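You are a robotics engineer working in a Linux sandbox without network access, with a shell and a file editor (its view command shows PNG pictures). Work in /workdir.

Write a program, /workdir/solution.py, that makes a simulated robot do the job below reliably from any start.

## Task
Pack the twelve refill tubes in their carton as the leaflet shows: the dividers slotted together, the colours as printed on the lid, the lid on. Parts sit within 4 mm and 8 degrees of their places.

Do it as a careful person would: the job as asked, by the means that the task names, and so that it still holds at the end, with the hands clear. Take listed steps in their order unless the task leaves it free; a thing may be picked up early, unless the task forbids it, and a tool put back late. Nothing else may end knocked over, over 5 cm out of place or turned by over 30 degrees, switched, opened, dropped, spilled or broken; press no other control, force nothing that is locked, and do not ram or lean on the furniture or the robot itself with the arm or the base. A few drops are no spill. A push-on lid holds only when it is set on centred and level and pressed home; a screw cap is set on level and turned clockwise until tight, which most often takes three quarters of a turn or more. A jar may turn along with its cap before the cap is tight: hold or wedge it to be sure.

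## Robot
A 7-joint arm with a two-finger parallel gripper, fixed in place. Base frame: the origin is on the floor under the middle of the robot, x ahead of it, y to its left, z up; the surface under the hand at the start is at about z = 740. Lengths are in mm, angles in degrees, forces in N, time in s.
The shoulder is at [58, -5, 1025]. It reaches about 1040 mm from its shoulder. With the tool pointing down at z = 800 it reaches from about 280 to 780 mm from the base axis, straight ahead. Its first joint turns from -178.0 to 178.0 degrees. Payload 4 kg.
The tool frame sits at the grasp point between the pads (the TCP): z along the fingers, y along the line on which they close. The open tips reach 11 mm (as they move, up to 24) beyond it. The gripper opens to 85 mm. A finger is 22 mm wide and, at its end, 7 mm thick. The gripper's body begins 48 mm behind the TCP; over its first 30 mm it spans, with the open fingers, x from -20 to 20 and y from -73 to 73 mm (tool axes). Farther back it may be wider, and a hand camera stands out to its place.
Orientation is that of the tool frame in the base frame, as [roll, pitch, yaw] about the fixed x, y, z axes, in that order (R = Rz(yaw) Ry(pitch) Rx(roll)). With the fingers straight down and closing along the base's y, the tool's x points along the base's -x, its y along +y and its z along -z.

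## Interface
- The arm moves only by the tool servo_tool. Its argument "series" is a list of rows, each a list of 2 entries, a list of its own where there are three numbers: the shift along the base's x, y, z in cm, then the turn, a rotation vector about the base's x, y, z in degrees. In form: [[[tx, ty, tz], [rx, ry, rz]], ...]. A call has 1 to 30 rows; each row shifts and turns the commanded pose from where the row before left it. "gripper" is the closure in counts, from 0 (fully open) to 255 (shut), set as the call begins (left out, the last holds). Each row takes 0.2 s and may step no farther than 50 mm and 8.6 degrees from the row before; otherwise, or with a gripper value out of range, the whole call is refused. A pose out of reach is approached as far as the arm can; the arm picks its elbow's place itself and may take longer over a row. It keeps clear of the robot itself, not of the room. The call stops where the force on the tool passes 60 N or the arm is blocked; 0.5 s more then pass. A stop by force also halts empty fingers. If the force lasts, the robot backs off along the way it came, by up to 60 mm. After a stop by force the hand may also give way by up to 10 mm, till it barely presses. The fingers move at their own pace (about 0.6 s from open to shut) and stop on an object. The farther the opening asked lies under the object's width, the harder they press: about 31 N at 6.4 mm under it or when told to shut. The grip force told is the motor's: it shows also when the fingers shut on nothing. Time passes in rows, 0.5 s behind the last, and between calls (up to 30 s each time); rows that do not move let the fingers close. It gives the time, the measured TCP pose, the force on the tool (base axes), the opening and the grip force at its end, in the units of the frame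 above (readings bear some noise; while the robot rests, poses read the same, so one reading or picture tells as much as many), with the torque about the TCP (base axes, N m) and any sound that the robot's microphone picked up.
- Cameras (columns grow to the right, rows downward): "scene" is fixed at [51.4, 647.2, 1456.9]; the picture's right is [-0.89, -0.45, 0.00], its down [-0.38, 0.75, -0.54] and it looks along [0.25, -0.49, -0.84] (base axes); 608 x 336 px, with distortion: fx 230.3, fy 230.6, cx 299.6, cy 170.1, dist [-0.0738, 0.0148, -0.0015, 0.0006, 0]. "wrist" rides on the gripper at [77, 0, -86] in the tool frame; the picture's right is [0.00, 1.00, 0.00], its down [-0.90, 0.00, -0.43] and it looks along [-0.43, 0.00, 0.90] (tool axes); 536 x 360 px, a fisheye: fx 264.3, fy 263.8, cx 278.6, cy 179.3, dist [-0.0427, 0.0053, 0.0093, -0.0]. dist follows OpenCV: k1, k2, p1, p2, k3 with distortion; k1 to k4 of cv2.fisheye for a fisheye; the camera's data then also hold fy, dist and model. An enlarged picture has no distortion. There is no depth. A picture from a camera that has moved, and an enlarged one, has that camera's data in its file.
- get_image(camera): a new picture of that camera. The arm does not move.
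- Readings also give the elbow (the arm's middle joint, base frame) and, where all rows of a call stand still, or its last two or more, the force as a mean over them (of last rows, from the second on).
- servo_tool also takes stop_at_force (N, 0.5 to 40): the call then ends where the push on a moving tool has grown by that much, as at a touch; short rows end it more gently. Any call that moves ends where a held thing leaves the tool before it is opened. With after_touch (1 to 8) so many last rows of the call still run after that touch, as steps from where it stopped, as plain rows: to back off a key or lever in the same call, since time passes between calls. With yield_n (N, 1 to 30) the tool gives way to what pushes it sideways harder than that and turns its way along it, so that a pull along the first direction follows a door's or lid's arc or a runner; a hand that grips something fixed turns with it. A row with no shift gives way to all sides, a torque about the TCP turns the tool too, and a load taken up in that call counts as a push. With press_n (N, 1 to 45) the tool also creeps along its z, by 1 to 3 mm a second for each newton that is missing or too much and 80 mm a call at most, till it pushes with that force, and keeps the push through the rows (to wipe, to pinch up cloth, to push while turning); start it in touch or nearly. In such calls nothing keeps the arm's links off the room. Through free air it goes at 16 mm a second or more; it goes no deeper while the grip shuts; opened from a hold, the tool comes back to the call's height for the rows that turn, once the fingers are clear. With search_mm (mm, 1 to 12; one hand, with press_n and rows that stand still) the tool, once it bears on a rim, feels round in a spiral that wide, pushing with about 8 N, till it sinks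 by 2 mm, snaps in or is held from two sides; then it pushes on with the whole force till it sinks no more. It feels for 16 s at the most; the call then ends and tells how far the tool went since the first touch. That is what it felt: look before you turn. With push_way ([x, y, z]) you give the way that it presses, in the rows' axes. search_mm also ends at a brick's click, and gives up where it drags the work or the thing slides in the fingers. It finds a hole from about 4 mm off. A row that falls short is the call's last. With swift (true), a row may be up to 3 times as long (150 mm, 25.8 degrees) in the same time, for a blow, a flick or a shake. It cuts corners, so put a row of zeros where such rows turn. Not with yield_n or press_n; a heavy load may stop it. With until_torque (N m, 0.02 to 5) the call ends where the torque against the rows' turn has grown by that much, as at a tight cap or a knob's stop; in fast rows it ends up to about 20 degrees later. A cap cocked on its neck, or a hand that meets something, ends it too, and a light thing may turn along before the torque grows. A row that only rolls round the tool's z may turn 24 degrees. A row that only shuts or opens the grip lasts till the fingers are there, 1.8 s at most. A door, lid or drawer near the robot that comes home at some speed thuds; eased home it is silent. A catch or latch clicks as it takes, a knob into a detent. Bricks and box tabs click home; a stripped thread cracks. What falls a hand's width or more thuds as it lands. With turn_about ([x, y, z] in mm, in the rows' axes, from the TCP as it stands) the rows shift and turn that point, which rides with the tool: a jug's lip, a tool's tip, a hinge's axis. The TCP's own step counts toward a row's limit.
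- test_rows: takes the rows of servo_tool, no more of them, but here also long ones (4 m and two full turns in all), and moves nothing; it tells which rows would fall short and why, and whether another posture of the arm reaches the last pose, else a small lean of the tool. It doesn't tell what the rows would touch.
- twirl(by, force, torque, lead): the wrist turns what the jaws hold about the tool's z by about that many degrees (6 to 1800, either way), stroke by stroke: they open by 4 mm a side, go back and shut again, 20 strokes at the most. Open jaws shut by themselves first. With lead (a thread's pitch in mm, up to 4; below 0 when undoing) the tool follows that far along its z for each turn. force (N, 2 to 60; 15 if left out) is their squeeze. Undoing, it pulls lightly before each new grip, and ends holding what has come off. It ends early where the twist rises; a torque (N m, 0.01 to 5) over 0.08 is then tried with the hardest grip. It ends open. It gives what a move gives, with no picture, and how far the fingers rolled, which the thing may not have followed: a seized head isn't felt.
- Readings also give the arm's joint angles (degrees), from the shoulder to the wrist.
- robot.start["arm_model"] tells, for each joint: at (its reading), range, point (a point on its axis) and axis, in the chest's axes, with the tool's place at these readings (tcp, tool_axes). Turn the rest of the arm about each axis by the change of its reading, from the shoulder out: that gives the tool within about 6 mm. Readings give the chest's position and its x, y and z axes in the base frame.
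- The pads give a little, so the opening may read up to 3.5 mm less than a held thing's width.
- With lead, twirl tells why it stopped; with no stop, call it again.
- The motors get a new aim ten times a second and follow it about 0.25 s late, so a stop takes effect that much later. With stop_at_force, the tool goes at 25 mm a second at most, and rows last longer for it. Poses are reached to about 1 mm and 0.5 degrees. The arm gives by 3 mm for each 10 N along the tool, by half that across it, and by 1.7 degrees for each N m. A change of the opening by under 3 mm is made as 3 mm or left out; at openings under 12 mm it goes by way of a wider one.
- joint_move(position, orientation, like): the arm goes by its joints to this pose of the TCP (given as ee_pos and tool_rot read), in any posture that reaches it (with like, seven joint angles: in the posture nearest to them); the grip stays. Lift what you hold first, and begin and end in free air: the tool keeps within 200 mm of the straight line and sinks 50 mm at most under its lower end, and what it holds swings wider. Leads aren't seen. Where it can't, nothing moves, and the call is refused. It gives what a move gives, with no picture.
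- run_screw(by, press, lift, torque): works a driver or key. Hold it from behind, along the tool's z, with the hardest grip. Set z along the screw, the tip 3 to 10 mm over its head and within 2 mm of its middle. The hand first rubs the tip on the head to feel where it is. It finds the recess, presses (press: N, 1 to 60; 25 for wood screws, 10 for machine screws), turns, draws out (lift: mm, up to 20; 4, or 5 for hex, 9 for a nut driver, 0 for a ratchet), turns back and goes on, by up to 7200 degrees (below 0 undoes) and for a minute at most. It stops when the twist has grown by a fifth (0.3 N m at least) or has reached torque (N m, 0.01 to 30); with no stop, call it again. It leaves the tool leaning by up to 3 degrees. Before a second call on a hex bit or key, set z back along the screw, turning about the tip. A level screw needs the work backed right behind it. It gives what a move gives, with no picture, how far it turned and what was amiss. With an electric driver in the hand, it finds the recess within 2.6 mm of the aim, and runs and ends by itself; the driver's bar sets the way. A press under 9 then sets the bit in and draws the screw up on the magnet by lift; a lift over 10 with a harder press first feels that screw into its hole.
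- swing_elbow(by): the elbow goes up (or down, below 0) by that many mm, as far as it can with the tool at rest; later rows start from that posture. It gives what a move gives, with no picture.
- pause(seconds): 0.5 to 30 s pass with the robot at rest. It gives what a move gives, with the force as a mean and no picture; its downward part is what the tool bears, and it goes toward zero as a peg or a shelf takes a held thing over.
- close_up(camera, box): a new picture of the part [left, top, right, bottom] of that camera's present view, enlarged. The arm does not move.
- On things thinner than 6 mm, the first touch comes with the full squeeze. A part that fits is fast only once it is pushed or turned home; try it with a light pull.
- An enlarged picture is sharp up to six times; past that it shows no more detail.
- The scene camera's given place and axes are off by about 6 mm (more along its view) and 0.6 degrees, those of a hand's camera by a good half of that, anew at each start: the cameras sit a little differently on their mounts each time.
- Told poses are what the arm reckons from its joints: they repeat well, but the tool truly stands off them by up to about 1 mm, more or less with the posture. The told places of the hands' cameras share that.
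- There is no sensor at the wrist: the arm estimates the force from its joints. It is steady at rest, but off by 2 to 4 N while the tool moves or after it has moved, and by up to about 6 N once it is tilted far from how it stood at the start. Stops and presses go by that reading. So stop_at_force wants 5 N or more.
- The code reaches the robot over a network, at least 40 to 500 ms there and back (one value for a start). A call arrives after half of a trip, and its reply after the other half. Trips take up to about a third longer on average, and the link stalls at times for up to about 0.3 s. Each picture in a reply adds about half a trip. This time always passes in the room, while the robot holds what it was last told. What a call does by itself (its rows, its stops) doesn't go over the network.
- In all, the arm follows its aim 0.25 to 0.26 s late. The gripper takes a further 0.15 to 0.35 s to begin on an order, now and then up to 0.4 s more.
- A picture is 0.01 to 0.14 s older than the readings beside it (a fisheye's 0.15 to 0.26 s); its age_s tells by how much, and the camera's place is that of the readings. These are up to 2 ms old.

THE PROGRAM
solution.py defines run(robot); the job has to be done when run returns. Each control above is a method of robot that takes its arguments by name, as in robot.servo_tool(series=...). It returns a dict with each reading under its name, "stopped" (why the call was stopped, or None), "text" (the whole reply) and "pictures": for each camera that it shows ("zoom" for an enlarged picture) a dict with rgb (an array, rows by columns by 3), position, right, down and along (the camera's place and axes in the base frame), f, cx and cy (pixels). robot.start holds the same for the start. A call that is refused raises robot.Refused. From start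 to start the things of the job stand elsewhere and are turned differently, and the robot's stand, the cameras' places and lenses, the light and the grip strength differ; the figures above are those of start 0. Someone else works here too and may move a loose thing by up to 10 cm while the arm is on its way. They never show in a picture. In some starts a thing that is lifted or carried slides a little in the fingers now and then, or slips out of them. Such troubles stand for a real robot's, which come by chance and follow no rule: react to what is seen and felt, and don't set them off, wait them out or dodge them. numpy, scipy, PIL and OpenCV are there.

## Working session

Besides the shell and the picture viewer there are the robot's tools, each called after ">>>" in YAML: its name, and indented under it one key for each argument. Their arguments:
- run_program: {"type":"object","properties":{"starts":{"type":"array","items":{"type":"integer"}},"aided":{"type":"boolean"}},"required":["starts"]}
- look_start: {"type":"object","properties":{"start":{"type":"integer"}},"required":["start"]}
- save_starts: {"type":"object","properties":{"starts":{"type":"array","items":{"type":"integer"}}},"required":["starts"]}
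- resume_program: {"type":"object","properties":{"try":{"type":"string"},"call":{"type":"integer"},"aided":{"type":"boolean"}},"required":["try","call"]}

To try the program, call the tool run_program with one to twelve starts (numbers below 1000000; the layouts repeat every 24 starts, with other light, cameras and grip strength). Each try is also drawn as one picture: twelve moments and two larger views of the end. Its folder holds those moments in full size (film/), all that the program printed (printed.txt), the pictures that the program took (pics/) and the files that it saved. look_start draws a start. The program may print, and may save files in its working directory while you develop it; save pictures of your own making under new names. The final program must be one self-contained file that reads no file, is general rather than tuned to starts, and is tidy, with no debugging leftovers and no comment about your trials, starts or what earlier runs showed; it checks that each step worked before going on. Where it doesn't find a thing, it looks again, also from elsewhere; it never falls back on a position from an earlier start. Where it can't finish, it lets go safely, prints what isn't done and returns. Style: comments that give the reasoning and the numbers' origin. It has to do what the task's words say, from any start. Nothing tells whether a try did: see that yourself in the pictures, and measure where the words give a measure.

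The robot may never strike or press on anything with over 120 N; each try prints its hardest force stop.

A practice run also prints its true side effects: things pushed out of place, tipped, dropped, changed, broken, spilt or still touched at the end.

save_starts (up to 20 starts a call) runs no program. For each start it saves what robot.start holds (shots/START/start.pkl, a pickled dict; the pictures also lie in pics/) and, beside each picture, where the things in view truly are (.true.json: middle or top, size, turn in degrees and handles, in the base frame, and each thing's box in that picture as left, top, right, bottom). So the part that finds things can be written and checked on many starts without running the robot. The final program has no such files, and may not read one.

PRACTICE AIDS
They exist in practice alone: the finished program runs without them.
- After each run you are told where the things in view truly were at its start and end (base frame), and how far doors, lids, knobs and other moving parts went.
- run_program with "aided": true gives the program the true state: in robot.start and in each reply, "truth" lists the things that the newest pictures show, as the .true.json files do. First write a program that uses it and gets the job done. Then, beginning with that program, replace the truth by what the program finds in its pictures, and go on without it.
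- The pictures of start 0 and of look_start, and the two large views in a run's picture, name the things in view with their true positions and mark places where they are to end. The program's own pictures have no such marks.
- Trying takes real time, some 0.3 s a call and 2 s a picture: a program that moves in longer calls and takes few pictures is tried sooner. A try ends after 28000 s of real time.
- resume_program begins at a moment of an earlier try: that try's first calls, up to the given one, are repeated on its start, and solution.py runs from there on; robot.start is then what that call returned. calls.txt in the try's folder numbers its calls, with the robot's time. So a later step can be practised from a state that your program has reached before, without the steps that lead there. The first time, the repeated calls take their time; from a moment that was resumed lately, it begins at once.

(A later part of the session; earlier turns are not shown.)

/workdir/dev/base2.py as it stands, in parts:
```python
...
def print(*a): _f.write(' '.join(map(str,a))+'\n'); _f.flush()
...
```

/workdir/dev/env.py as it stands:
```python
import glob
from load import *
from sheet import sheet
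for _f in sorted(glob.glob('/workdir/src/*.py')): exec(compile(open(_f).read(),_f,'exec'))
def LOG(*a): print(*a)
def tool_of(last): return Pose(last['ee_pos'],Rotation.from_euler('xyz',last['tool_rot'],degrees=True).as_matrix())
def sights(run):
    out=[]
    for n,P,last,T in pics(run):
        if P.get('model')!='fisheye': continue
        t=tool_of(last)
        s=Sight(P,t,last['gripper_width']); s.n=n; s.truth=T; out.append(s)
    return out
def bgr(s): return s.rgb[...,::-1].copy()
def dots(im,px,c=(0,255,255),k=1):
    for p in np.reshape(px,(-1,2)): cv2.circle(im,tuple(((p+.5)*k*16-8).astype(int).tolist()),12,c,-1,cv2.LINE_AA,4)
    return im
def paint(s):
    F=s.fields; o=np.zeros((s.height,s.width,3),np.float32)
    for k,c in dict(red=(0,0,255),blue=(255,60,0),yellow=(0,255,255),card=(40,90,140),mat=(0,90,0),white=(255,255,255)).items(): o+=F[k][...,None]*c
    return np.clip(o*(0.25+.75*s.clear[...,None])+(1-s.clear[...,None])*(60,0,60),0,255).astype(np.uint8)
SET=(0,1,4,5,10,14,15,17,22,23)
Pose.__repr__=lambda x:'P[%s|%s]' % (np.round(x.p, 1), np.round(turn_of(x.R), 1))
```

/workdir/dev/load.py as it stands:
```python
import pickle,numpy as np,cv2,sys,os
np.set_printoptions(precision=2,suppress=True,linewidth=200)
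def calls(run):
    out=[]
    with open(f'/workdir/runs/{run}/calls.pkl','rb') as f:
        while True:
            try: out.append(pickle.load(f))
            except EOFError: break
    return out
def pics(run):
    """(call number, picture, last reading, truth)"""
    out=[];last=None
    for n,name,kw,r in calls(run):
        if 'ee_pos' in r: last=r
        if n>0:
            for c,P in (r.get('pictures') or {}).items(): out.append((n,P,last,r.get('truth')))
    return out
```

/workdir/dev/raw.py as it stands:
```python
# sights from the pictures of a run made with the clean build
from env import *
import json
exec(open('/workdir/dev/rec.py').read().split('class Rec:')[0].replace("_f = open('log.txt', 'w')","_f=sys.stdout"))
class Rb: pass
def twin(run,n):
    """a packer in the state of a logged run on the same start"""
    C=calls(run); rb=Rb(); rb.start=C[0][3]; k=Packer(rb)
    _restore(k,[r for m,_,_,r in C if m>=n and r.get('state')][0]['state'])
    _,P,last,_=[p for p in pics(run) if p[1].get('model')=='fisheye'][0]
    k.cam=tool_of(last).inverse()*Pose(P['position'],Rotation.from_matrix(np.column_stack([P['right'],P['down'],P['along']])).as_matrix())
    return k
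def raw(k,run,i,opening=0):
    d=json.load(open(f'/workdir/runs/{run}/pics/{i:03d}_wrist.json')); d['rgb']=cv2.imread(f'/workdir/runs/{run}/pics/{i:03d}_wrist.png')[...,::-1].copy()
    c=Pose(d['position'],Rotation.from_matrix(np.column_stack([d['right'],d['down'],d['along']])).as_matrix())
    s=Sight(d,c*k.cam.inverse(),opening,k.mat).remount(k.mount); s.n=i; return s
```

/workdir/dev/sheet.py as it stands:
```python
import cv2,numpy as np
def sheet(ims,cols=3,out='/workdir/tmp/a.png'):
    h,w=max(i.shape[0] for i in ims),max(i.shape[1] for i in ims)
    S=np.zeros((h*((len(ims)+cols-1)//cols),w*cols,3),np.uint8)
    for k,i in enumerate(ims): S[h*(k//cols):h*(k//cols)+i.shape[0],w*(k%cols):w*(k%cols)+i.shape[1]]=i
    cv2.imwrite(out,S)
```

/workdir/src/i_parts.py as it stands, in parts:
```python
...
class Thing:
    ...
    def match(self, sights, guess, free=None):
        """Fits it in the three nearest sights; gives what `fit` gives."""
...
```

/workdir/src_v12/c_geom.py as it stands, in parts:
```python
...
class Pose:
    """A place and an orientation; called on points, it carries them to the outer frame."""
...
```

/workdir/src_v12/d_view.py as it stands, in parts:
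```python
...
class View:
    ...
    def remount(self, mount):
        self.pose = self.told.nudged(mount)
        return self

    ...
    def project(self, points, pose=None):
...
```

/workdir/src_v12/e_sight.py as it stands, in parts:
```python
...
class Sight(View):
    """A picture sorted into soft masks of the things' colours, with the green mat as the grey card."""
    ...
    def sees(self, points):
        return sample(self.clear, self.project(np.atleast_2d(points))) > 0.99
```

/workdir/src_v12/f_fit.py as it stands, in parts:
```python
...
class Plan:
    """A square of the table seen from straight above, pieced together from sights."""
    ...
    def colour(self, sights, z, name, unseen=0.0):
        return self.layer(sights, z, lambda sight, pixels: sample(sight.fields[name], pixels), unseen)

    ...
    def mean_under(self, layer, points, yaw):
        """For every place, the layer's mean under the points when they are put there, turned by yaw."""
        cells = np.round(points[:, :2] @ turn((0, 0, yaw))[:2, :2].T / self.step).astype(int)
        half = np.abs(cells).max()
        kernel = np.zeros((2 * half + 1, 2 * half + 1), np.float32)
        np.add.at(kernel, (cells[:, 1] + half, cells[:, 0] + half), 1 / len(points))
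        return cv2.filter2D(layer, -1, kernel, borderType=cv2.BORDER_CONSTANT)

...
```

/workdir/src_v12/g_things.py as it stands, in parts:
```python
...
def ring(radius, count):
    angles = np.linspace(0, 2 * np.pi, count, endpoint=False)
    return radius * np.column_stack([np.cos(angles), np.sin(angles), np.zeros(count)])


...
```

>>> run_program:
  starts: [312,335,336,337,338,339,340,341,342,343,344,359]
  aided: true

```text
start 312: the program ran to its end; ended at 668 s after 358 calls; force stops 0; side effects: none; picture: runs/085_start312/film.png
truly, at the start (base frame, mm): tube carton middle [468.0, 501.0, 775.0], turned -47.0 degrees; short divider middle [149.0, 510.0, 770.0], turned 64.0 degrees; short divider middle [177.0, 496.0, 770.0], turned 64.0 degrees; short divider middle [206.0, 482.0, 770.0], turned 64.0 degrees; short divider middle [235.0, 468.0, 770.0], turned 64.0 degrees; short divider middle [264.0, 454.0, 770.0], turned 64.0 degrees; long divider middle [201.0, 640.0, 770.0], turned -45.0 degrees; red refill tube middle [595.0, 362.0, 770.0], turned 30.0 degrees; blue refill tube middle [668.0, 13.0, 770.0], turned -82.0 degrees; yellow refill tube middle [827.0, 397.0, 770.0], turned -45.0 degrees; yellow refill tube middle [441.0, 320.0, 770.0], turned -85.0 degrees; red refill tube middle [409.0, 391.0, 770.0], turned 156.0 degrees; blue refill tube middle [716.0, 138.0, 770.0], turned 23.0 degrees; blue refill tube middle [560.0, 216.0, 770.0], turned -140.0 degrees; red refill tube middle [499.0, 112.0, 770.0], turned 149.0 degrees; yellow refill tube middle [333.0, 312.0, 770.0], turned 88.0 degrees
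truly, at the end (base frame, mm): tube carton middle [471.0, 500.0, 775.0], turned -47.0 degrees; tube carton lid middle [471.0, 500.0, 812.0], turned -47.0 degrees; leaflet middle [631.0, 606.0, 873.0], turned -45.0 degrees; short divider holder middle [208.0, 482.0, 752.0], turned 64.0 degrees; long divider holder middle [201.0, 640.0, 752.0], turned -45.0 degrees
Again: the blue tube slipped out of the fingers
Packed.

start 335: the program ran to its end; ended at 704 s after 382 calls; force stops 0; side effects: none; picture: runs/085_start335/film.png
truly, at the start (base frame, mm): tube carton middle [460.0, -511.0, 775.0], turned 177.0 degrees; short divider middle [764.0, -343.0, 770.0], turned -99.0 degrees; short divider middle [732.0, -338.0, 770.0], turned -99.0 degrees; short divider middle [701.0, -333.0, 770.0], turned -99.0 degrees; short divider middle [669.0, -329.0, 770.0], turned -99.0 degrees; short divider middle [637.0, -324.0, 770.0], turned -99.0 degrees; long divider middle [759.0, -443.0, 770.0], turned 177.0 degrees; red refill tube middle [35.0, -308.0, 770.0], turned 4.0 degrees; blue refill tube middle [43.0, -496.0, 770.0], turned 25.0 degrees; yellow refill tube middle [384.0, -403.0, 770.0], turned 143.0 degrees; yellow refill tube middle [173.0, -564.0, 770.0], turned 4.0 degrees; red refill tube middle [175.0, -492.0, 770.0], turned -179.0 degrees; blue refill tube middle [215.0, -376.0, 770.0], turned -77.0 degrees; blue refill tube middle [280.0, -454.0, 770.0], turned -63.0 degrees; red refill tube middle [115.0, -410.0, 770.0], turned 66.0 degrees; yellow refill tube middle [554.0, -294.0, 770.0], turned -33.0 degrees
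truly, at the end (base frame, mm): tube carton middle [458.0, -511.0, 775.0], turned 177.0 degrees; short divider middle [370.0, -507.0, 763.0], turned -93.0 degrees; short divider middle [415.0, -509.0, 763.0], turned -93.0 degrees; short divider middle [459.0, -511.0, 763.0], turned -93.0 degrees; short divider middle [502.0, -514.0, 763.0], turned -93.0 degrees; short divider middle [546.0, -516.0, 763.0], turned -93.0 degrees; long divider middle [458.0, -511.0, 763.0], turned 177.0 degrees; red refill tube middle [35.0, -308.0, 770.0], turned 4.0 degrees; blue refill tube middle [43.0, -496.0, 770.0], turned 25.0 degrees; yellow refill tube middle [437.0, -489.0, 773.0], turned -123.0 degrees; yellow refill tube middle [435.0, -534.0, 773.0], turned 18.0 degrees; red refill tube middle [573.0, -499.0, 773.0], turned -82.0 degrees; blue refill tube middle [568.0, -541.0, 773.0], turned -67.0 degrees; blue refill tube middle [527.0, -493.0, 773.0], turned -88.0 degrees; red refill tube middle [347.0, -528.0, 773.0], turned 143.0 degrees; yellow refill tube middle [482.0, -491.0, 773.0], turned -87.0 degrees
Again: the red tube was not between the fingers
Stopped (Impasse): the red tube was not found
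Not packed: red tube, blue tube, lid

start 336: the program ran to its end; ended at 589 s after 340 calls; force stops 0; side effects: none; picture: runs/085_start336/film.png
truly, at the start (base frame, mm): tube carton middle [468.0, 501.0, 775.0], turned -47.0 degrees; short divider middle [149.0, 510.0, 770.0], turned 64.0 degrees; short divider middle [178.0, 496.0, 770.0], turned 64.0 degrees; short divider middle [206.0, 482.0, 770.0], turned 64.0 degrees; short divider middle [235.0, 468.0, 770.0], turned 64.0 degrees; short divider middle [264.0, 454.0, 770.0], turned 64.0 degrees; long divider middle [202.0, 640.0, 770.0], turned -45.0 degrees; red refill tube middle [595.0, 362.0, 770.0], turned 30.0 degrees; blue refill tube middle [668.0, 13.0, 770.0], turned -82.0 degrees; yellow refill tube middle [827.0, 397.0, 770.0], turned -45.0 degrees; yellow refill tube middle [441.0, 320.0, 770.0], turned -85.0 degrees; red refill tube middle [409.0, 391.0, 770.0], turned 156.0 degrees; blue refill tube middle [716.0, 138.0, 770.0], turned 23.0 degrees; blue refill tube middle [560.0, 216.0, 770.0], turned -140.0 degrees; red refill tube middle [499.0, 112.0, 770.0], turned 149.0 degrees; yellow refill tube middle [333.0, 312.0, 770.0], turned 88.0 degrees
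truly, at the end (base frame, mm): tube carton middle [467.0, 503.0, 775.0], turned -47.0 degrees; tube carton lid middle [468.0, 503.0, 812.0], turned -46.0 degrees; leaflet middle [631.0, 606.0, 873.0], turned -45.0 degrees; short divider holder middle [207.0, 482.0, 752.0], turned 64.0 degrees; long divider holder middle [201.0, 640.0, 752.0], turned -45.0 degrees
Packed.

start 337: the program ran to its end; ended at 619 s after 343 calls; force stops 0; side effects: none; picture: runs/085_start337/film.png
truly, at the start (base frame, mm): tube carton middle [350.0, 546.0, 775.0], turned -42.0 degrees; short divider middle [-45.0, 734.0, 770.0], turned 39.0 degrees; short divider middle [-24.0, 709.0, 770.0], turned 39.0 degrees; short divider middle [-4.0, 684.0, 770.0], turned 39.0 degrees; short divider middle [16.0, 660.0, 770.0], turned 39.0 degrees; short divider middle [37.0, 635.0, 770.0], turned 39.0 degrees; long divider middle [94.0, 766.0, 770.0], turned -43.0 degrees; red refill tube middle [357.0, 687.0, 770.0], turned -10.0 degrees; blue refill tube middle [642.0, 443.0, 770.0], turned 38.0 degrees; yellow refill tube middle [332.0, 420.0, 770.0], turned -151.0 degrees; yellow refill tube middle [534.0, 501.0, 770.0], turned 7.0 degrees; red refill tube middle [698.0, 312.0, 770.0], turned -7.0 degrees; blue refill tube middle [180.0, 541.0, 770.0], turned -157.0 degrees; blue refill tube middle [234.0, 414.0, 770.0], turned 69.0 degrees; red refill tube middle [301.0, 342.0, 770.0], turned 154.0 degrees; yellow refill tube middle [621.0, 212.0, 770.0], turned -41.0 degrees
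truly, at the end (base frame, mm): tube carton lid middle [352.0, 547.0, 812.0], turned -42.0 degrees; leaflet middle [489.0, 825.0, 873.0], turned -55.0 degrees; long divider holder middle [94.0, 767.0, 752.0], turned -43.0 degrees; short divider holder middle [-1.0, 680.0, 752.0], turned 39.0 degrees
Again: the short divider was not where it had been seen
Packed.

start 338: the program ran to its end; ended at 691 s after 339 calls; force stops 0; side effects: none; picture: runs/085_start338/film.png
truly, at the start (base frame, mm): tube carton middle [337.0, 457.0, 775.0], turned -153.0 degrees; short divider middle [38.0, 594.0, 770.0], turned 62.0 degrees; short divider middle [66.0, 579.0, 770.0], turned 62.0 degrees; short divider middle [95.0, 564.0, 770.0], turned 62.0 degrees; short divider middle [123.0, 549.0, 770.0], turned 62.0 degrees; short divider middle [151.0, 534.0, 770.0], turned 62.0 degrees; long divider middle [167.0, 666.0, 770.0], turned -62.0 degrees; red refill tube middle [540.0, 82.0, 770.0], turned -49.0 degrees; blue refill tube middle [642.0, 224.0, 770.0], turned 83.0 degrees; yellow refill tube middle [601.0, 10.0, 770.0], turned 14.0 degrees; yellow refill tube middle [616.0, 300.0, 770.0], turned -100.0 degrees; red refill tube middle [559.0, 151.0, 770.0], turned 19.0 degrees; blue refill tube middle [652.0, 374.0, 770.0], turned -129.0 degrees; blue refill tube middle [434.0, 294.0, 770.0], turned -87.0 degrees; red refill tube middle [374.0, 254.0, 770.0], turned -25.0 degrees; yellow refill tube middle [715.0, 302.0, 770.0], turned -60.0 degrees
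truly, at the end (base frame, mm): tube carton middle [338.0, 459.0, 775.0], turned -153.0 degrees; tube carton lid middle [339.0, 459.0, 812.0], turned -153.0 degrees; short divider holder middle [96.0, 563.0, 752.0], turned 62.0 degrees; long divider holder middle [168.0, 666.0, 752.0], turned -62.0 degrees; leaflet middle [675.0, 616.0, 873.0], turned -53.0 degrees
Packed.

start 339: the program ran to its end; ended at 632 s after 336 calls; force stops 0; side effects: none; picture: runs/085_start339/film.png
truly, at the start (base frame, mm): tube carton middle [251.0, 402.0, 775.0], turned 63.0 degrees; short divider middle [-56.0, 603.0, 770.0], turned 55.0 degrees; short divider middle [-30.0, 585.0, 770.0], turned 55.0 degrees; short divider middle [-3.0, 566.0, 770.0], turned 55.0 degrees; short divider middle [23.0, 548.0, 770.0], turned 55.0 degrees; short divider middle [49.0, 529.0, 770.0], turned 55.0 degrees; long divider middle [91.0, 643.0, 770.0], turned -44.0 degrees; red refill tube middle [448.0, 69.0, 770.0], turned -106.0 degrees; blue refill tube middle [523.0, 47.0, 770.0], turned 132.0 degrees; yellow refill tube middle [787.0, 273.0, 770.0], turned 77.0 degrees; yellow refill tube middle [478.0, 263.0, 770.0], turned 136.0 degrees; red refill tube middle [541.0, 235.0, 770.0], turned 176.0 degrees; blue refill tube middle [600.0, 188.0, 770.0], turned 103.0 degrees; blue refill tube middle [519.0, 415.0, 770.0], turned -3.0 degrees; red refill tube middle [527.0, -24.0, 770.0], turned 157.0 degrees; yellow refill tube middle [524.0, 306.0, 770.0], turned -54.0 degrees
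truly, at the end (base frame, mm): tube carton middle [249.0, 407.0, 775.0], turned 63.0 degrees; tube carton lid middle [250.0, 408.0, 812.0], turned -117.0 degrees; long divider holder middle [90.0, 643.0, 752.0], turned -44.0 degrees; short divider holder middle [-4.0, 567.0, 752.0], turned 54.0 degrees; leaflet middle [582.0, 607.0, 873.0], turned -49.0 degrees
Packed.

start 340: the program ran to its end; ended at 612 s after 338 calls; force stops 0; side effects: none; picture: runs/085_start340/film.png
truly, at the start (base frame, mm): tube carton middle [314.0, 519.0, 775.0], turned 39.0 degrees; short divider middle [35.0, 663.0, 770.0], turned 47.0 degrees; short divider middle [59.0, 641.0, 770.0], turned 47.0 degrees; short divider middle [82.0, 620.0, 770.0], turned 47.0 degrees; short divider middle [106.0, 598.0, 770.0], turned 47.0 degrees; short divider middle [129.0, 576.0, 770.0], turned 47.0 degrees; long divider middle [133.0, 710.0, 770.0], turned -48.0 degrees; red refill tube middle [488.0, 217.0, 770.0], turned 41.0 degrees; blue refill tube middle [808.0, 395.0, 770.0], turned -51.0 degrees; yellow refill tube middle [552.0, 185.0, 770.0], turned -19.0 degrees; yellow refill tube middle [650.0, 156.0, 770.0], turned 139.0 degrees; red refill tube middle [479.0, 489.0, 770.0], turned 55.0 degrees; blue refill tube middle [452.0, 389.0, 770.0], turned -17.0 degrees; blue refill tube middle [593.0, 245.0, 770.0], turned 35.0 degrees; red refill tube middle [572.0, 389.0, 770.0], turned -78.0 degrees; yellow refill tube middle [546.0, 274.0, 770.0], turned 143.0 degrees
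truly, at the end (base frame, mm): tube carton middle [315.0, 520.0, 775.0], turned 39.0 degrees; tube carton lid middle [313.0, 520.0, 812.0], turned 39.0 degrees; short divider holder middle [84.0, 618.0, 752.0], turned 47.0 degrees; long divider holder middle [134.0, 710.0, 752.0], turned -48.0 degrees; leaflet middle [647.0, 632.0, 873.0], turned -48.0 degrees
Packed.

start 341: the program ran to its end; ended at 619 s after 341 calls; force stops 0; side effects: none; picture: runs/085_start341/film.png
truly, at the start (base frame, mm): tube carton middle [578.0, 160.0, 775.0], turned -83.0 degrees; short divider middle [396.0, 539.0, 770.0], turned -10.0 degrees; short divider middle [391.0, 508.0, 770.0], turned -10.0 degrees; short divider middle [385.0, 476.0, 770.0], turned -10.0 degrees; short divider middle [379.0, 445.0, 770.0], turned -10.0 degrees; short divider middle [373.0, 413.0, 770.0], turned -10.0 degrees; long divider middle [496.0, 469.0, 770.0], turned -81.0 degrees; red refill tube middle [327.0, -106.0, 770.0], turned -176.0 degrees; blue refill tube middle [513.0, -247.0, 770.0], turned 4.0 degrees; yellow refill tube middle [654.0, -257.0, 770.0], turned 115.0 degrees; yellow refill tube middle [330.0, -271.0, 770.0], turned -76.0 degrees; red refill tube middle [378.0, -48.0, 770.0], turned -41.0 degrees; blue refill tube middle [483.0, -86.0, 770.0], turned -100.0 degrees; blue refill tube middle [566.0, -150.0, 770.0], turned 49.0 degrees; red refill tube middle [371.0, -192.0, 770.0], turned 103.0 degrees; yellow refill tube middle [383.0, 157.0, 770.0], turned 157.0 degrees
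truly, at the end (base frame, mm): tube carton middle [579.0, 162.0, 775.0], turned -83.0 degrees; tube carton lid middle [579.0, 163.0, 812.0], turned -83.0 degrees; leaflet middle [788.0, 110.0, 873.0], turned -95.0 degrees; long divider holder middle [496.0, 469.0, 752.0], turned -82.0 degrees; short divider holder middle [385.0, 476.0, 752.0], turned -10.0 degrees
Packed.

start 342: the program ran to its end; ended at 737 s after 343 calls; force stops 0; side effects: none; picture: runs/085_start342/film.png
truly, at the start (base frame, mm): tube carton middle [232.0, 496.0, 775.0], turned -43.0 degrees; short divider middle [-74.0, 620.0, 770.0], turned 41.0 degrees; short divider middle [-53.0, 596.0, 770.0], turned 41.0 degrees; short divider middle [-32.0, 572.0, 770.0], turned 41.0 degrees; short divider middle [-11.0, 548.0, 770.0], turned 41.0 degrees; short divider middle [10.0, 524.0, 770.0], turned 41.0 degrees; long divider middle [-6.0, 697.0, 770.0], turned -43.0 degrees; red refill tube middle [553.0, 255.0, 770.0], turned 144.0 degrees; blue refill tube middle [425.0, 306.0, 770.0], turned -40.0 degrees; yellow refill tube middle [585.0, 195.0, 770.0], turned 41.0 degrees; yellow refill tube middle [428.0, 103.0, 770.0], turned 70.0 degrees; red refill tube middle [374.0, 182.0, 770.0], turned -60.0 degrees; blue refill tube middle [103.0, 452.0, 770.0], turned 135.0 degrees; blue refill tube middle [283.0, 307.0, 770.0], turned -171.0 degrees; red refill tube middle [504.0, 215.0, 770.0], turned -25.0 degrees; yellow refill tube middle [310.0, 598.0, 770.0], turned -152.0 degrees
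truly, at the end (base frame, mm): tube carton lid middle [232.0, 497.0, 812.0], turned 137.0 degrees; leaflet middle [454.0, 700.0, 873.0], turned -51.0 degrees; short divider holder middle [-31.0, 570.0, 752.0], turned 41.0 degrees; long divider holder middle [-6.0, 697.0, 752.0], turned -43.0 degrees
Packed.

start 343: the program ran to its end; ended at 656 s after 369 calls; force stops 0; side effects: none; picture: runs/085_start343/film.png
truly, at the start (base frame, mm): tube carton middle [335.0, 497.0, 775.0], turned -56.0 degrees; short divider middle [32.0, 581.0, 770.0], turned 30.0 degrees; short divider middle [48.0, 553.0, 770.0], turned 30.0 degrees; short divider middle [64.0, 526.0, 770.0], turned 30.0 degrees; short divider middle [81.0, 498.0, 770.0], turned 30.0 degrees; short divider middle [97.0, 471.0, 770.0], turned 30.0 degrees; long divider middle [66.0, 684.0, 770.0], turned -47.0 degrees; red refill tube middle [256.0, 326.0, 770.0], turned -139.0 degrees; blue refill tube middle [617.0, 234.0, 770.0], turned -178.0 degrees; yellow refill tube middle [529.0, 277.0, 770.0], turned -167.0 degrees; yellow refill tube middle [538.0, 385.0, 770.0], turned 29.0 degrees; red refill tube middle [319.0, 211.0, 770.0], turned 108.0 degrees; blue refill tube middle [607.0, 404.0, 770.0], turned -104.0 degrees; blue refill tube middle [332.0, 327.0, 770.0], turned -69.0 degrees; red refill tube middle [445.0, 118.0, 770.0], turned 34.0 degrees; yellow refill tube middle [490.0, 556.0, 770.0], turned -48.0 degrees
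truly, at the end (base frame, mm): tube carton middle [336.0, 495.0, 775.0], turned -56.0 degrees; tube carton lid middle [335.0, 495.0, 812.0], turned 124.0 degrees; short divider holder middle [65.0, 524.0, 752.0], turned 30.0 degrees; leaflet middle [529.0, 734.0, 873.0], turned -46.0 degrees; long divider holder middle [67.0, 684.0, 752.0], turned -47.0 degrees
Packed.

start 344: the program ran to its end; ended at 609 s after 341 calls; force stops 0; side effects: none; picture: runs/085_start344/film.png
truly, at the start (base frame, mm): tube carton middle [406.0, 492.0, 775.0], turned -45.0 degrees; short divider middle [80.0, 635.0, 770.0], turned 19.0 degrees; short divider middle [91.0, 605.0, 770.0], turned 19.0 degrees; short divider middle [102.0, 575.0, 770.0], turned 19.0 degrees; short divider middle [112.0, 545.0, 770.0], turned 19.0 degrees; short divider middle [123.0, 515.0, 770.0], turned 19.0 degrees; long divider middle [184.0, 671.0, 770.0], turned -47.0 degrees; red refill tube middle [505.0, 546.0, 770.0], turned 155.0 degrees; blue refill tube middle [504.0, 147.0, 770.0], turned 178.0 degrees; yellow refill tube middle [307.0, 419.0, 770.0], turned -172.0 degrees; yellow refill tube middle [601.0, 75.0, 770.0], turned -77.0 degrees; red refill tube middle [259.0, 377.0, 770.0], turned 58.0 degrees; blue refill tube middle [679.0, 284.0, 770.0], turned 156.0 degrees; blue refill tube middle [438.0, 301.0, 770.0], turned -49.0 degrees; red refill tube middle [586.0, 284.0, 770.0], turned 18.0 degrees; yellow refill tube middle [532.0, 234.0, 770.0], turned 8.0 degrees
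truly, at the end (base frame, mm): tube carton middle [406.0, 495.0, 775.0], turned -45.0 degrees; tube carton lid middle [405.0, 495.0, 812.0], turned 135.0 degrees; leaflet middle [597.0, 668.0, 873.0], turned -44.0 degrees; long divider holder middle [183.0, 671.0, 752.0], turned -48.0 degrees; short divider holder middle [102.0, 573.0, 752.0], turned 19.0 degrees
Packed.

start 359: the program ran to its end; ended at 658 s after 341 calls; force stops 0; side effects: none; picture: runs/085_start359/film.png
truly, at the start (base frame, mm): tube carton middle [460.0, -511.0, 775.0], turned 177.0 degrees; short divider middle [764.0, -343.0, 770.0], turned -99.0 degrees; short divider middle [732.0, -338.0, 770.0], turned -99.0 degrees; short divider middle [701.0, -333.0, 770.0], turned -99.0 degrees; short divider middle [669.0, -329.0, 770.0], turned -99.0 degrees; short divider middle [637.0, -324.0, 770.0], turned -99.0 degrees; long divider middle [759.0, -443.0, 770.0], turned 177.0 degrees; red refill tube middle [35.0, -308.0, 770.0], turned 4.0 degrees; blue refill tube middle [43.0, -496.0, 770.0], turned 25.0 degrees; yellow refill tube middle [384.0, -403.0, 770.0], turned 143.0 degrees; yellow refill tube middle [173.0, -564.0, 770.0], turned 4.0 degrees; red refill tube middle [175.0, -492.0, 770.0], turned -179.0 degrees; blue refill tube middle [215.0, -376.0, 770.0], turned -77.0 degrees; blue refill tube middle [280.0, -454.0, 770.0], turned -63.0 degrees; red refill tube middle [115.0, -410.0, 770.0], turned 66.0 degrees; yellow refill tube middle [554.0, -294.0, 770.0], turned -33.0 degrees
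truly, at the end (base frame, mm): tube carton middle [459.0, -512.0, 775.0], turned 177.0 degrees; tube carton lid middle [459.0, -511.0, 812.0], turned 177.0 degrees; leaflet middle [405.0, -765.0, 873.0], turned 178.0 degrees; short divider holder middle [705.0, -334.0, 752.0], turned -99.0 degrees; long divider holder middle [759.0, -443.0, 752.0], turned 177.0 degrees
Packed.
```

```bash
cd /workdir/dev; L=../runs/085_start335/log.txt; grep -n "unknown\|^TAKE\|PRINT" $L | cut -c1-110 | tail -12; n=$(grep -n "not between" $L | cut -d: -f1); sed -n "$((n-16)),$((n+14))p" $L | cut -c1-190; grep -n "def search_tubes" -A28 ../src/g_things.py;  grep -n "def tube_outline" -A18 ../src/g_things.py
```

```text
319:PRINT Again: the red tube was not between the fingers
325:TAKE red tube P[[ 312.6 -599.5  771.1]|[0. 0. 0.]] True
357:TAKE yellow tube P[[ 100.9 -686.4  771.1]|[0. 0. 0.]] True
389:TAKE yellow tube P[[ 173.2 -564.8  771.1]|[0. 0. 0.]] True
421:TAKE blue tube P[[ 383.7 -625.5  771.1]|[0. 0. 0.]] True
453:TAKE red tube P[[ 115.1 -410.7  771.1]|[0. 0. 0.]] True
487:TAKE red tube P[[ 173.8 -492.6  771.1]|[0. 0. 0.]] True
520:TAKE blue tube P[[ 280.  -454.7  771.1]|[0. 0. 0.]] True
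552:TAKE yellow tube P[[ 554.2 -294.8  771.1]|[0. 0. 0.]] True
587:TAKE yellow tube P[[ 384.5 -404.7  771.1]|[0. 0. 0.]] True
674:PRINT Stopped (Impasse): the red tube was not found
677:PRINT Not packed: red tube, blue tube, lid
  #170 get_image wrist
  fit blue tube [ 0.19 -0.88  0.  ] [0. 0. 0.] [20] [21] True
placed [-0.34  0.83  0.  ]
plan red tube P[[ 234.6 -598.6  771.1]|[0. 0. 0.]] 8.5 [  0. -10.   0.] [-1.39  3.83 25.11]
TAKE red tube P[[ 234.6 -598.6  771.1]|[0. 0. 0.]] True
  #171 servo 1 grip=112 t328 562.8 -541.0 853.7 | 180 -9 -3 F -2 -2 1 w 47.3 g0 q -53 68 -16 27 8 78 43 
  #172 servo 11  t331 232.8 -594.8 861.9 | 179 -10 -70 F -2 0 -1 w 47.3 g0 q -75 44 -1 76 0 49 3 
  #173 get_image wrist
  fit red tube [-0.24  1.57  0.  ] [0. 0. 0.] [21 15 14] [21 15 14] True
  fit yellow tube [-11.77  -1.86   0.  ] [0. 0. 0.] [19 17 14] [19 17 14] True
  fit red tube [-0. -0.  0.] [0. 0. 0.] [21 15 14] [21 15 14] True
  #174 servo 2  t332 233.2 -595.0 861.7 | 180 -9 -69 F 0 -2 0 w 47.3 g0 q -75 44 -2 75 0 50 3 
  #175 servo 18 stop=8 t336 233.8 -595.4 795.9 | 180 -9 -69 F -1 0 0 w 47.3 g0 q -75 49 -1 78 0 41 3 
  #176 get_image wrist
  fit red tube [0. 0. 0.] [0. 0. 0.] [0 0 0] [21 15 14] False
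  #177 servo 7  t339 233.4 -595.5 852.7 | 180 -10 -69 F -1 -1 0 w 47.3 g0 q -75 45 -2 76 1 48 3 
PRINT Again: the red tube was not between the fingers
  #178 servo 8  t341 150.2 -555.8 1061.3 | -179 -34 -81 F -1 0 0 w 47.3 g0 q -80 13 0 99 0 32 0 
  #179 get_image wrist
  fit red tube [-1.23  0.44  0.  ] [0. 0. 0.] [19 17 14] [19 17 14] True
  fit red tube [1.09 1.28 0.  ] [0. 0. 0.] [21 16 14] [21 16 14] True
plan red tube P[[ 312.6 -599.5  771.1]|[0. 0. 0.]] 8.6 [  0. -10.   0.] [ 1.39  3.83 25.11]
TAKE red tube P[[ 312.6 -599.5  771.1]|[0. 0. 0.]] True
  #180 servo 10  t344 314.6 -596.6 860.8 | 179 -10 -109 F -3 0 0 w 47.3 g0 q -59 50 9 63 0 59 -44 
  #181 get_image wrist
  fit red tube [3.49 6.88 0.  ] [0. 0. 0.] [21 14 14] [21 15 14] True
  fit blue tube [3.13 1.94 0.  ] [0. 0. 0.] [20 16 12] [20 16 14] True
  fit red tube [0. 0. 0.] [0. 0. 0.] [21 14 14] [21 15 14] True
  #182 servo 2  t345 313.8 -594.2 861.5 | 179 -10 -110 F -1 0 0 w 47.3 g0 q -58 50 9 64 0 58 -45 
  #183 servo 18 stop=8 t350 313.2 -594.8 795.9 | -179 -10 -110 F -1 0 1 w 47.3 g0 q -58 54 9 68 -1 50 -45 
  #184 get_image wrist
179:def search_tubes(sights, plan, table, colour):
180-    """Places where a standing tube's colour fills its section at every height, best first."""
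181-    disc = np.vstack([ring(r, 12) for r in (5, 9, 13)])
182-    levels = [plan.mean_under(plan.colour(sights, table + z, colour), disc, 0) for z in (12, 35, TUBE_HEIGHT)]
183-    score = np.minimum.reduce(levels) + 0.2 * levels[-1]
184-    peaks = np.argwhere((score == ndimage.maximum_filter(score, int(28 / plan.step))) & (score > 0.7))
185-    return [Pose((*plan.xy[i, j], table + TUBE_HEIGHT / 2)) for i, j in sorted(peaks, key=lambda at: -score[tuple(at)])]
186-
187-
188-def search_leaflet(sights, plan, table, facing):
189-    """The foot of the white sheet: x along it, y away from the robot."""
190-    white = plan.colour(sights, table, "white")
191-    half = LEAFLET[0]
192-    paper, before = sheet_of(half, 6) + (0, 12, 0), sheet_of(half, 6) - (0, 12, 0)
193-    beside = np.vstack([sheet_of(12, 6) + (s * (half + 20), 6, 0) for s in (-1, 1)])
194-    return plan.best(lambda yaw: plan.mean_under(white, paper, yaw) - plan.mean_under(white, before, yaw)
195-                     - 0.5 * plan.mean_under(white, beside, yaw), facing - 90 + np.arange(-70, 70, 2.0), table)
164:def tube_outline(colour, sight, pose):
165-    """The coloured silhouette: the outer arcs of the cap's top and the label's foot, and the two sides."""
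166-    eye, out, top = pose.local(sight.pose.p), ring(1, 36), TUBE_HEIGHT / 2
167-    edges = []
168-    for radius, z, end in ((TUBE_RADIUS, top - 0.5, 1), (BODY_RADIUS, LABEL - top, -1)):
169-        arc = out[(out @ eye > radius) != (end * (eye[2] - z) > 0)]
170-        edges.append(Edges("lit " + colour, radius * arc + UP * z, np.cross(UP, arc), arc))
171-    away = np.hypot(*eye[:2])
172-    side = np.degrees(np.arccos(min(TUBE_RADIUS / away, 1)))
173-    levels = [(TUBE_RADIUS, z) for z in (26, 22, 18)] + [(BODY_RADIUS, z) for z in (2, -4, -10, -16)]
174-    spots = [(r * heading(bearing(eye) + s * side), z) for s in (-1, 1) for r, z in levels if away > 40]
175-    points = np.array([p + UP * z for p, z in spots]).reshape(-1, 3)
176-    return edges + [Edges("lit " + colour, points, UP, unit(points * (1, 1, 0)))]
177-
178-
179-def search_tubes(sights, plan, table, colour):
180-    """Places where a standing tube's colour fills its section at every height, best first."""
181-    disc = np.vstack([ring(r, 12) for r in (5, 9, 13)])
182-    levels = [plan.mean_under(plan.colour(sights, table + z, colour), disc, 0) for z in (12, 35, TUBE_HEIGHT)]
```

```bash
cd /workdir/dev; L=../runs/085_start335/log.txt; sed -n '612,674p' $L | grep -v "^  #.*get_im" | cut -c1-110 | head -32; cat > t93.py <<'EOF'
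from raw import *
import env,raw as RW
run='085_start335'; k=twin(run,340); b=k.bench
g=Pose((35,-308,771)); tiles=[]
t=b.tubes[0]
for n,P,last,T in pics(run):
    if P.get('model')!='fisheye' or 22<n<325: continue
    s=Sight(P,tool_of(last),last['gripper_width'],k.mat).remount(k.mount)
    v=s.sees(g(t.shape)).mean()
    if v>0.2:
        plan=Plan(g.p,60,2.5); disc=np.vstack([ring(r,12) for r in (5,9,13)])
        lv=[plan.mean_under(plan.colour([s],b.table+z,'red'),disc,0) for z in (12,35,60)]
        sc=np.minimum.reduce(lv)+0.2*lv[-1]
        print(n,round(v,2),round(np.linalg.norm(s.pose.p-g.p)),'score %.2f'%sc.max()); t.match([s],g)
        x,y=s.project(g.p).astype(int); x=np.clip(x,50,486); y=np.clip(y,50,310)
        tiles.append(np.vstack([cv2.resize(im[y-50:y+50,x-50:x+50],(200,200)) for im in (bgr(s),paint(s))]))
cv2.imwrite('/workdir/tmp/a.png',np.hstack(tiles[:7]))
EOF
python3 t93.py; sed -n '/^class Plan/,/def best/p' ../src/*.py
```

```text
has left 286 0.00013649563
  #322 servo 1 grip=146 t584 433.3 -493.0 810.2 | -180 -9 46 F -1 0 0 w 36.1 g0 q -71 60 -32 60 20 66 91 
  #323 servo 5  t585 433.5 -493.5 853.4 | -180 -9 46 F 0 -1 0 w 36.3 g0 q -70 57 -33 57 19 71 91 
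  fit yellow tube [-0.86  0.2   0.  ] [0. 0. 0.] [18] [21] True
placed [0.05 0.88 0.  ]
  #325 servo 20  t590 202.7 -447.0 1044.1 | 179 -19 -72 F -2 0 -1 w 36.3 g0 q -80 9 -9 99 2 50 -2 
  #327 servo 11  t593 458.8 -250.6 1043.6 | 179 -19 -32 F -2 -1 0 w 36.3 g0 q -55 11 -27 98 8 51 -8 
  #329 servo 19  t598 -101.6 -442.1 1043.2 | -179 -19 -109 F -1 0 -2 w 36.3 g0 q -105 9 6 99 -2 51 2 
  #331 servo 27  t604 526.0 63.9 1043.9 | 179 -19 7 F -1 -1 1 w 36.3 g0 q -28 13 -44 99 14 51 -13 
  #333 servo 28  t611 90.5 -620.1 1062.0 | -179 -34 -87 F -1 0 -1 w 36.3 g0 q -93 20 -8 88 5 36 -4 
  #335 servo 20  t615 634.2 -233.4 1060.1 | 179 -35 -22 F -1 -1 0 w 36.3 g0 q -39 22 -24 88 18 36 -14 
  #337 servo 26  t622 -70.4 -357.5 1021.4 | -179 0 -110 F 0 -1 0 w 36.3 g0 q -105 11 6 98 -1 70 1 
  #339 servo 24  t627 421.8 115.8 1020.8 | 179 0 17 F -2 0 0 w 36.3 g0 q -20 18 -49 96 14 72 -14 
  #341 servo 16  t631 323.5 -339.6 1033.9 | -179 -11 -52 F -1 0 0 w 36.3 g0 q -70 11 -21 98 5 60 -4 
  #343 servo 10  t634 480.4 -90.8 1033.8 | 179 -10 -12 F -3 -1 0 w 36.3 g0 q -42 13 -38 97 11 61 -10 
  #345 servo 6  t636 576.2 -160.1 1061.0 | -179 -34 -17 F -2 -1 0 w 36.3 g0 q -44 12 -33 102 15 32 -12 
  #347 servo 11  t640 391.3 -427.2 1061.5 | -179 -35 -52 F 0 -1 -1 w 36.3 g0 q -68 11 -19 102 8 32 -7 
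  #349 servo 11  t643 86.4 -539.8 1061.4 | 179 -34 -86 F -2 0 0 w 36.3 g0 q -91 10 -5 102 2 31 -1 
  #351 servo 6  t645 43.2 -428.8 1033.5 | -179 -11 -92 F -3 0 1 w 36.3 g0 q -97 10 -5 99 0 59 0 
  #353 servo 7  t647 204.2 -447.6 1043.5 | 179 -19 -72 F -3 -1 -1 w 36.3 g0 q -82 10 -12 99 3 50 -3 
  #355 servo 11  t650 458.0 -250.9 1043.9 | 180 -19 -31 F -1 -2 0 w 36.3 g0 q -57 11 -29 98 8 51 -7 
  #357 servo 18  t655 -101.2 -441.5 1043.1 | -180 -19 -110 F 0 0 0 w 36.3 g0 q -106 9 5 100 -1 50 1 
  #359 servo 27  t661 525.5 63.3 1043.3 | -179 -19 7 F -1 -1 2 w 36.3 g0 q -30 14 -47 99 15 52 -13 
  #361 servo 28  t667 90.6 -619.2 1061.2 | 179 -35 -87 F -2 0 0 w 36.3 g0 q -94 20 -10 89 8 35 -6 
  #363 servo 20  t672 634.4 -234.1 1061.7 | -179 -34 -22 F 0 -2 0 w 36.3 g0 q -41 23 -28 87 20 38 -15 
  #365 servo 26  t678 -70.2 -357.3 1020.5 | -180 0 -109 F -1 -1 0 w 36.3 g0 q -107 11 3 98 0 69 1 
  #367 servo 24  t684 422.1 115.9 1020.4 | 179 0 17 F 0 0 1 w 36.3 g0 q -21 18 -51 97 15 72 -15 
  #369 servo 16  t688 323.0 -339.6 1033.4 | -179 -11 -52 F -2 0 1 w 36.3 g0 q -73 11 -25 98 6 60 -5 
  #371 servo 10  t691 481.3 -91.6 1033.5 | 180 -11 -12 F -1 0 0 w 36.3 g0 q -45 14 -41 97 12 61 -11 
  #373 servo 6  t693 575.5 -159.6 1060.6 | 179 -34 -16 F -1 -1 0 w 36.3 g0 q -47 13 -36 102 17 33 -14 
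  #375 servo 11  t696 391.0 -426.8 1061.8 | -179 -35 -52 F -2 0 1 w 36.3 g0 q -71 11 -22 102 10 31 -9 
  #377 servo 11  t699 86.3 -539.3 1061.4 | -179 -34 -87 F -2 0 -1 w 36.3 g0 q -95 10 -9 102 3 32 -2 
mount [ 1.18  1.12 -2.71  0.06 -0.08  0.33] P[[ 457.9 -513.   741.1]|[  0.    0.  176.6]]
14 1.0 406 score 0.64
  fit red tube [ 0.62 -1.03  0.  ] [0. 0. 0.] [19 15 14] [19 17 14] True
338 1.0 385 score 0.62
  fit red tube [-0.73 -0.97  0.  ] [0. 0. 0.] [ 6 17 14] [19 17 14] True
352 1.0 407 score 0.57
  fit red tube [ 0.58 -0.97  0.  ] [0. 0. 0.] [ 0 16 13] [19 17 14] True
366 1.0 384 score 0.68
  fit red tube [-0.51 -1.12  0.  ] [0. 0. 0.] [19 17 14] [19 17 14] True
380 1.0 406 score 0.57
  fit red tube [ 0.18 -1.66  0.  ] [0. 0. 0.] [ 4 15 14] [19 17 14] True
class Plan:
    """A square of the table seen from straight above, pieced together from sights."""

    def __init__(self, centre, half, step=2.0):
        self.step = step
        ticks = np.arange(-half, half + step, step)
        self.xy = np.stack(np.meshgrid(ticks, ticks), -1) + np.asarray(centre)[:2]

    def pixels(self, sight, z):
        return sight.project(np.dstack([self.xy, np.full(self.xy.shape[:2], z)]))

    def layer(self, sights, z, read, unseen=0.0):
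        """The mean over the sights of read(sight, pixels) on the level z; near sights count more."""
        total, weight = np.full(self.xy.shape[:2], 1e-3 * unseen), 1e-3
        for sight in sights:
            pixels = self.pixels(sight, z)
            share = sample(sight.clear, pixels) / (1 + ((self.xy - sight.pose.p[:2]) ** 2).sum(-1) / 250 ** 2) ** 2
            total, weight = total + share * read(sight, pixels), weight + share
        return (total / weight).astype(np.float32)

    def colour(self, sights, z, name, unseen=0.0):
        return self.layer(sights, z, lambda sight, pixels: sample(sight.fields[name], pixels), unseen)

    def cut_edges(self, sights, z):
        """Card's cut edges face the light: brown lines under 10 mm wide, brighter than both sides."""
        def read(sight, pixels):
            line = cv2.morphologyEx(sample(sight.fields["light"], pixels), cv2.MORPH_TOPHAT, np.ones((5, 5)))
            return ramp(line, 4, 30) * sample(sight.fields["card"], pixels)
        return cv2.GaussianBlur(cv2.dilate(self.layer(sights, z, read), np.ones((3, 3))), (0, 0), 1.0)

    def covers(self, point, margin=25):
        return bool((self.xy[0, 0] + margin < point[:2]).all() and (point[:2] < self.xy[-1, -1] - margin).all())

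    def within(self, pose, half_length, half_width):
        local = (self.xy - pose.p[:2]) @ pose.R[:2, :2]
        return (np.abs(local) < (half_length, half_width)).all(-1)

    def mean_under(self, layer, points, yaw):
        """For every place, the layer's mean under the points when they are put there, turned by yaw."""
        cells = np.round(points[:, :2] @ turn((0, 0, yaw))[:2, :2].T / self.step).astype(int)
        half = np.abs(cells).max()
        kernel = np.zeros((2 * half + 1, 2 * half + 1), np.float32)
        np.add.at(kernel, (cells[:, 1] + half, cells[:, 0] + half), 1 / len(points))
        return cv2.filter2D(layer, -1, kernel, borderType=cv2.BORDER_CONSTANT)

    def best(self, score, yaws, z):
```

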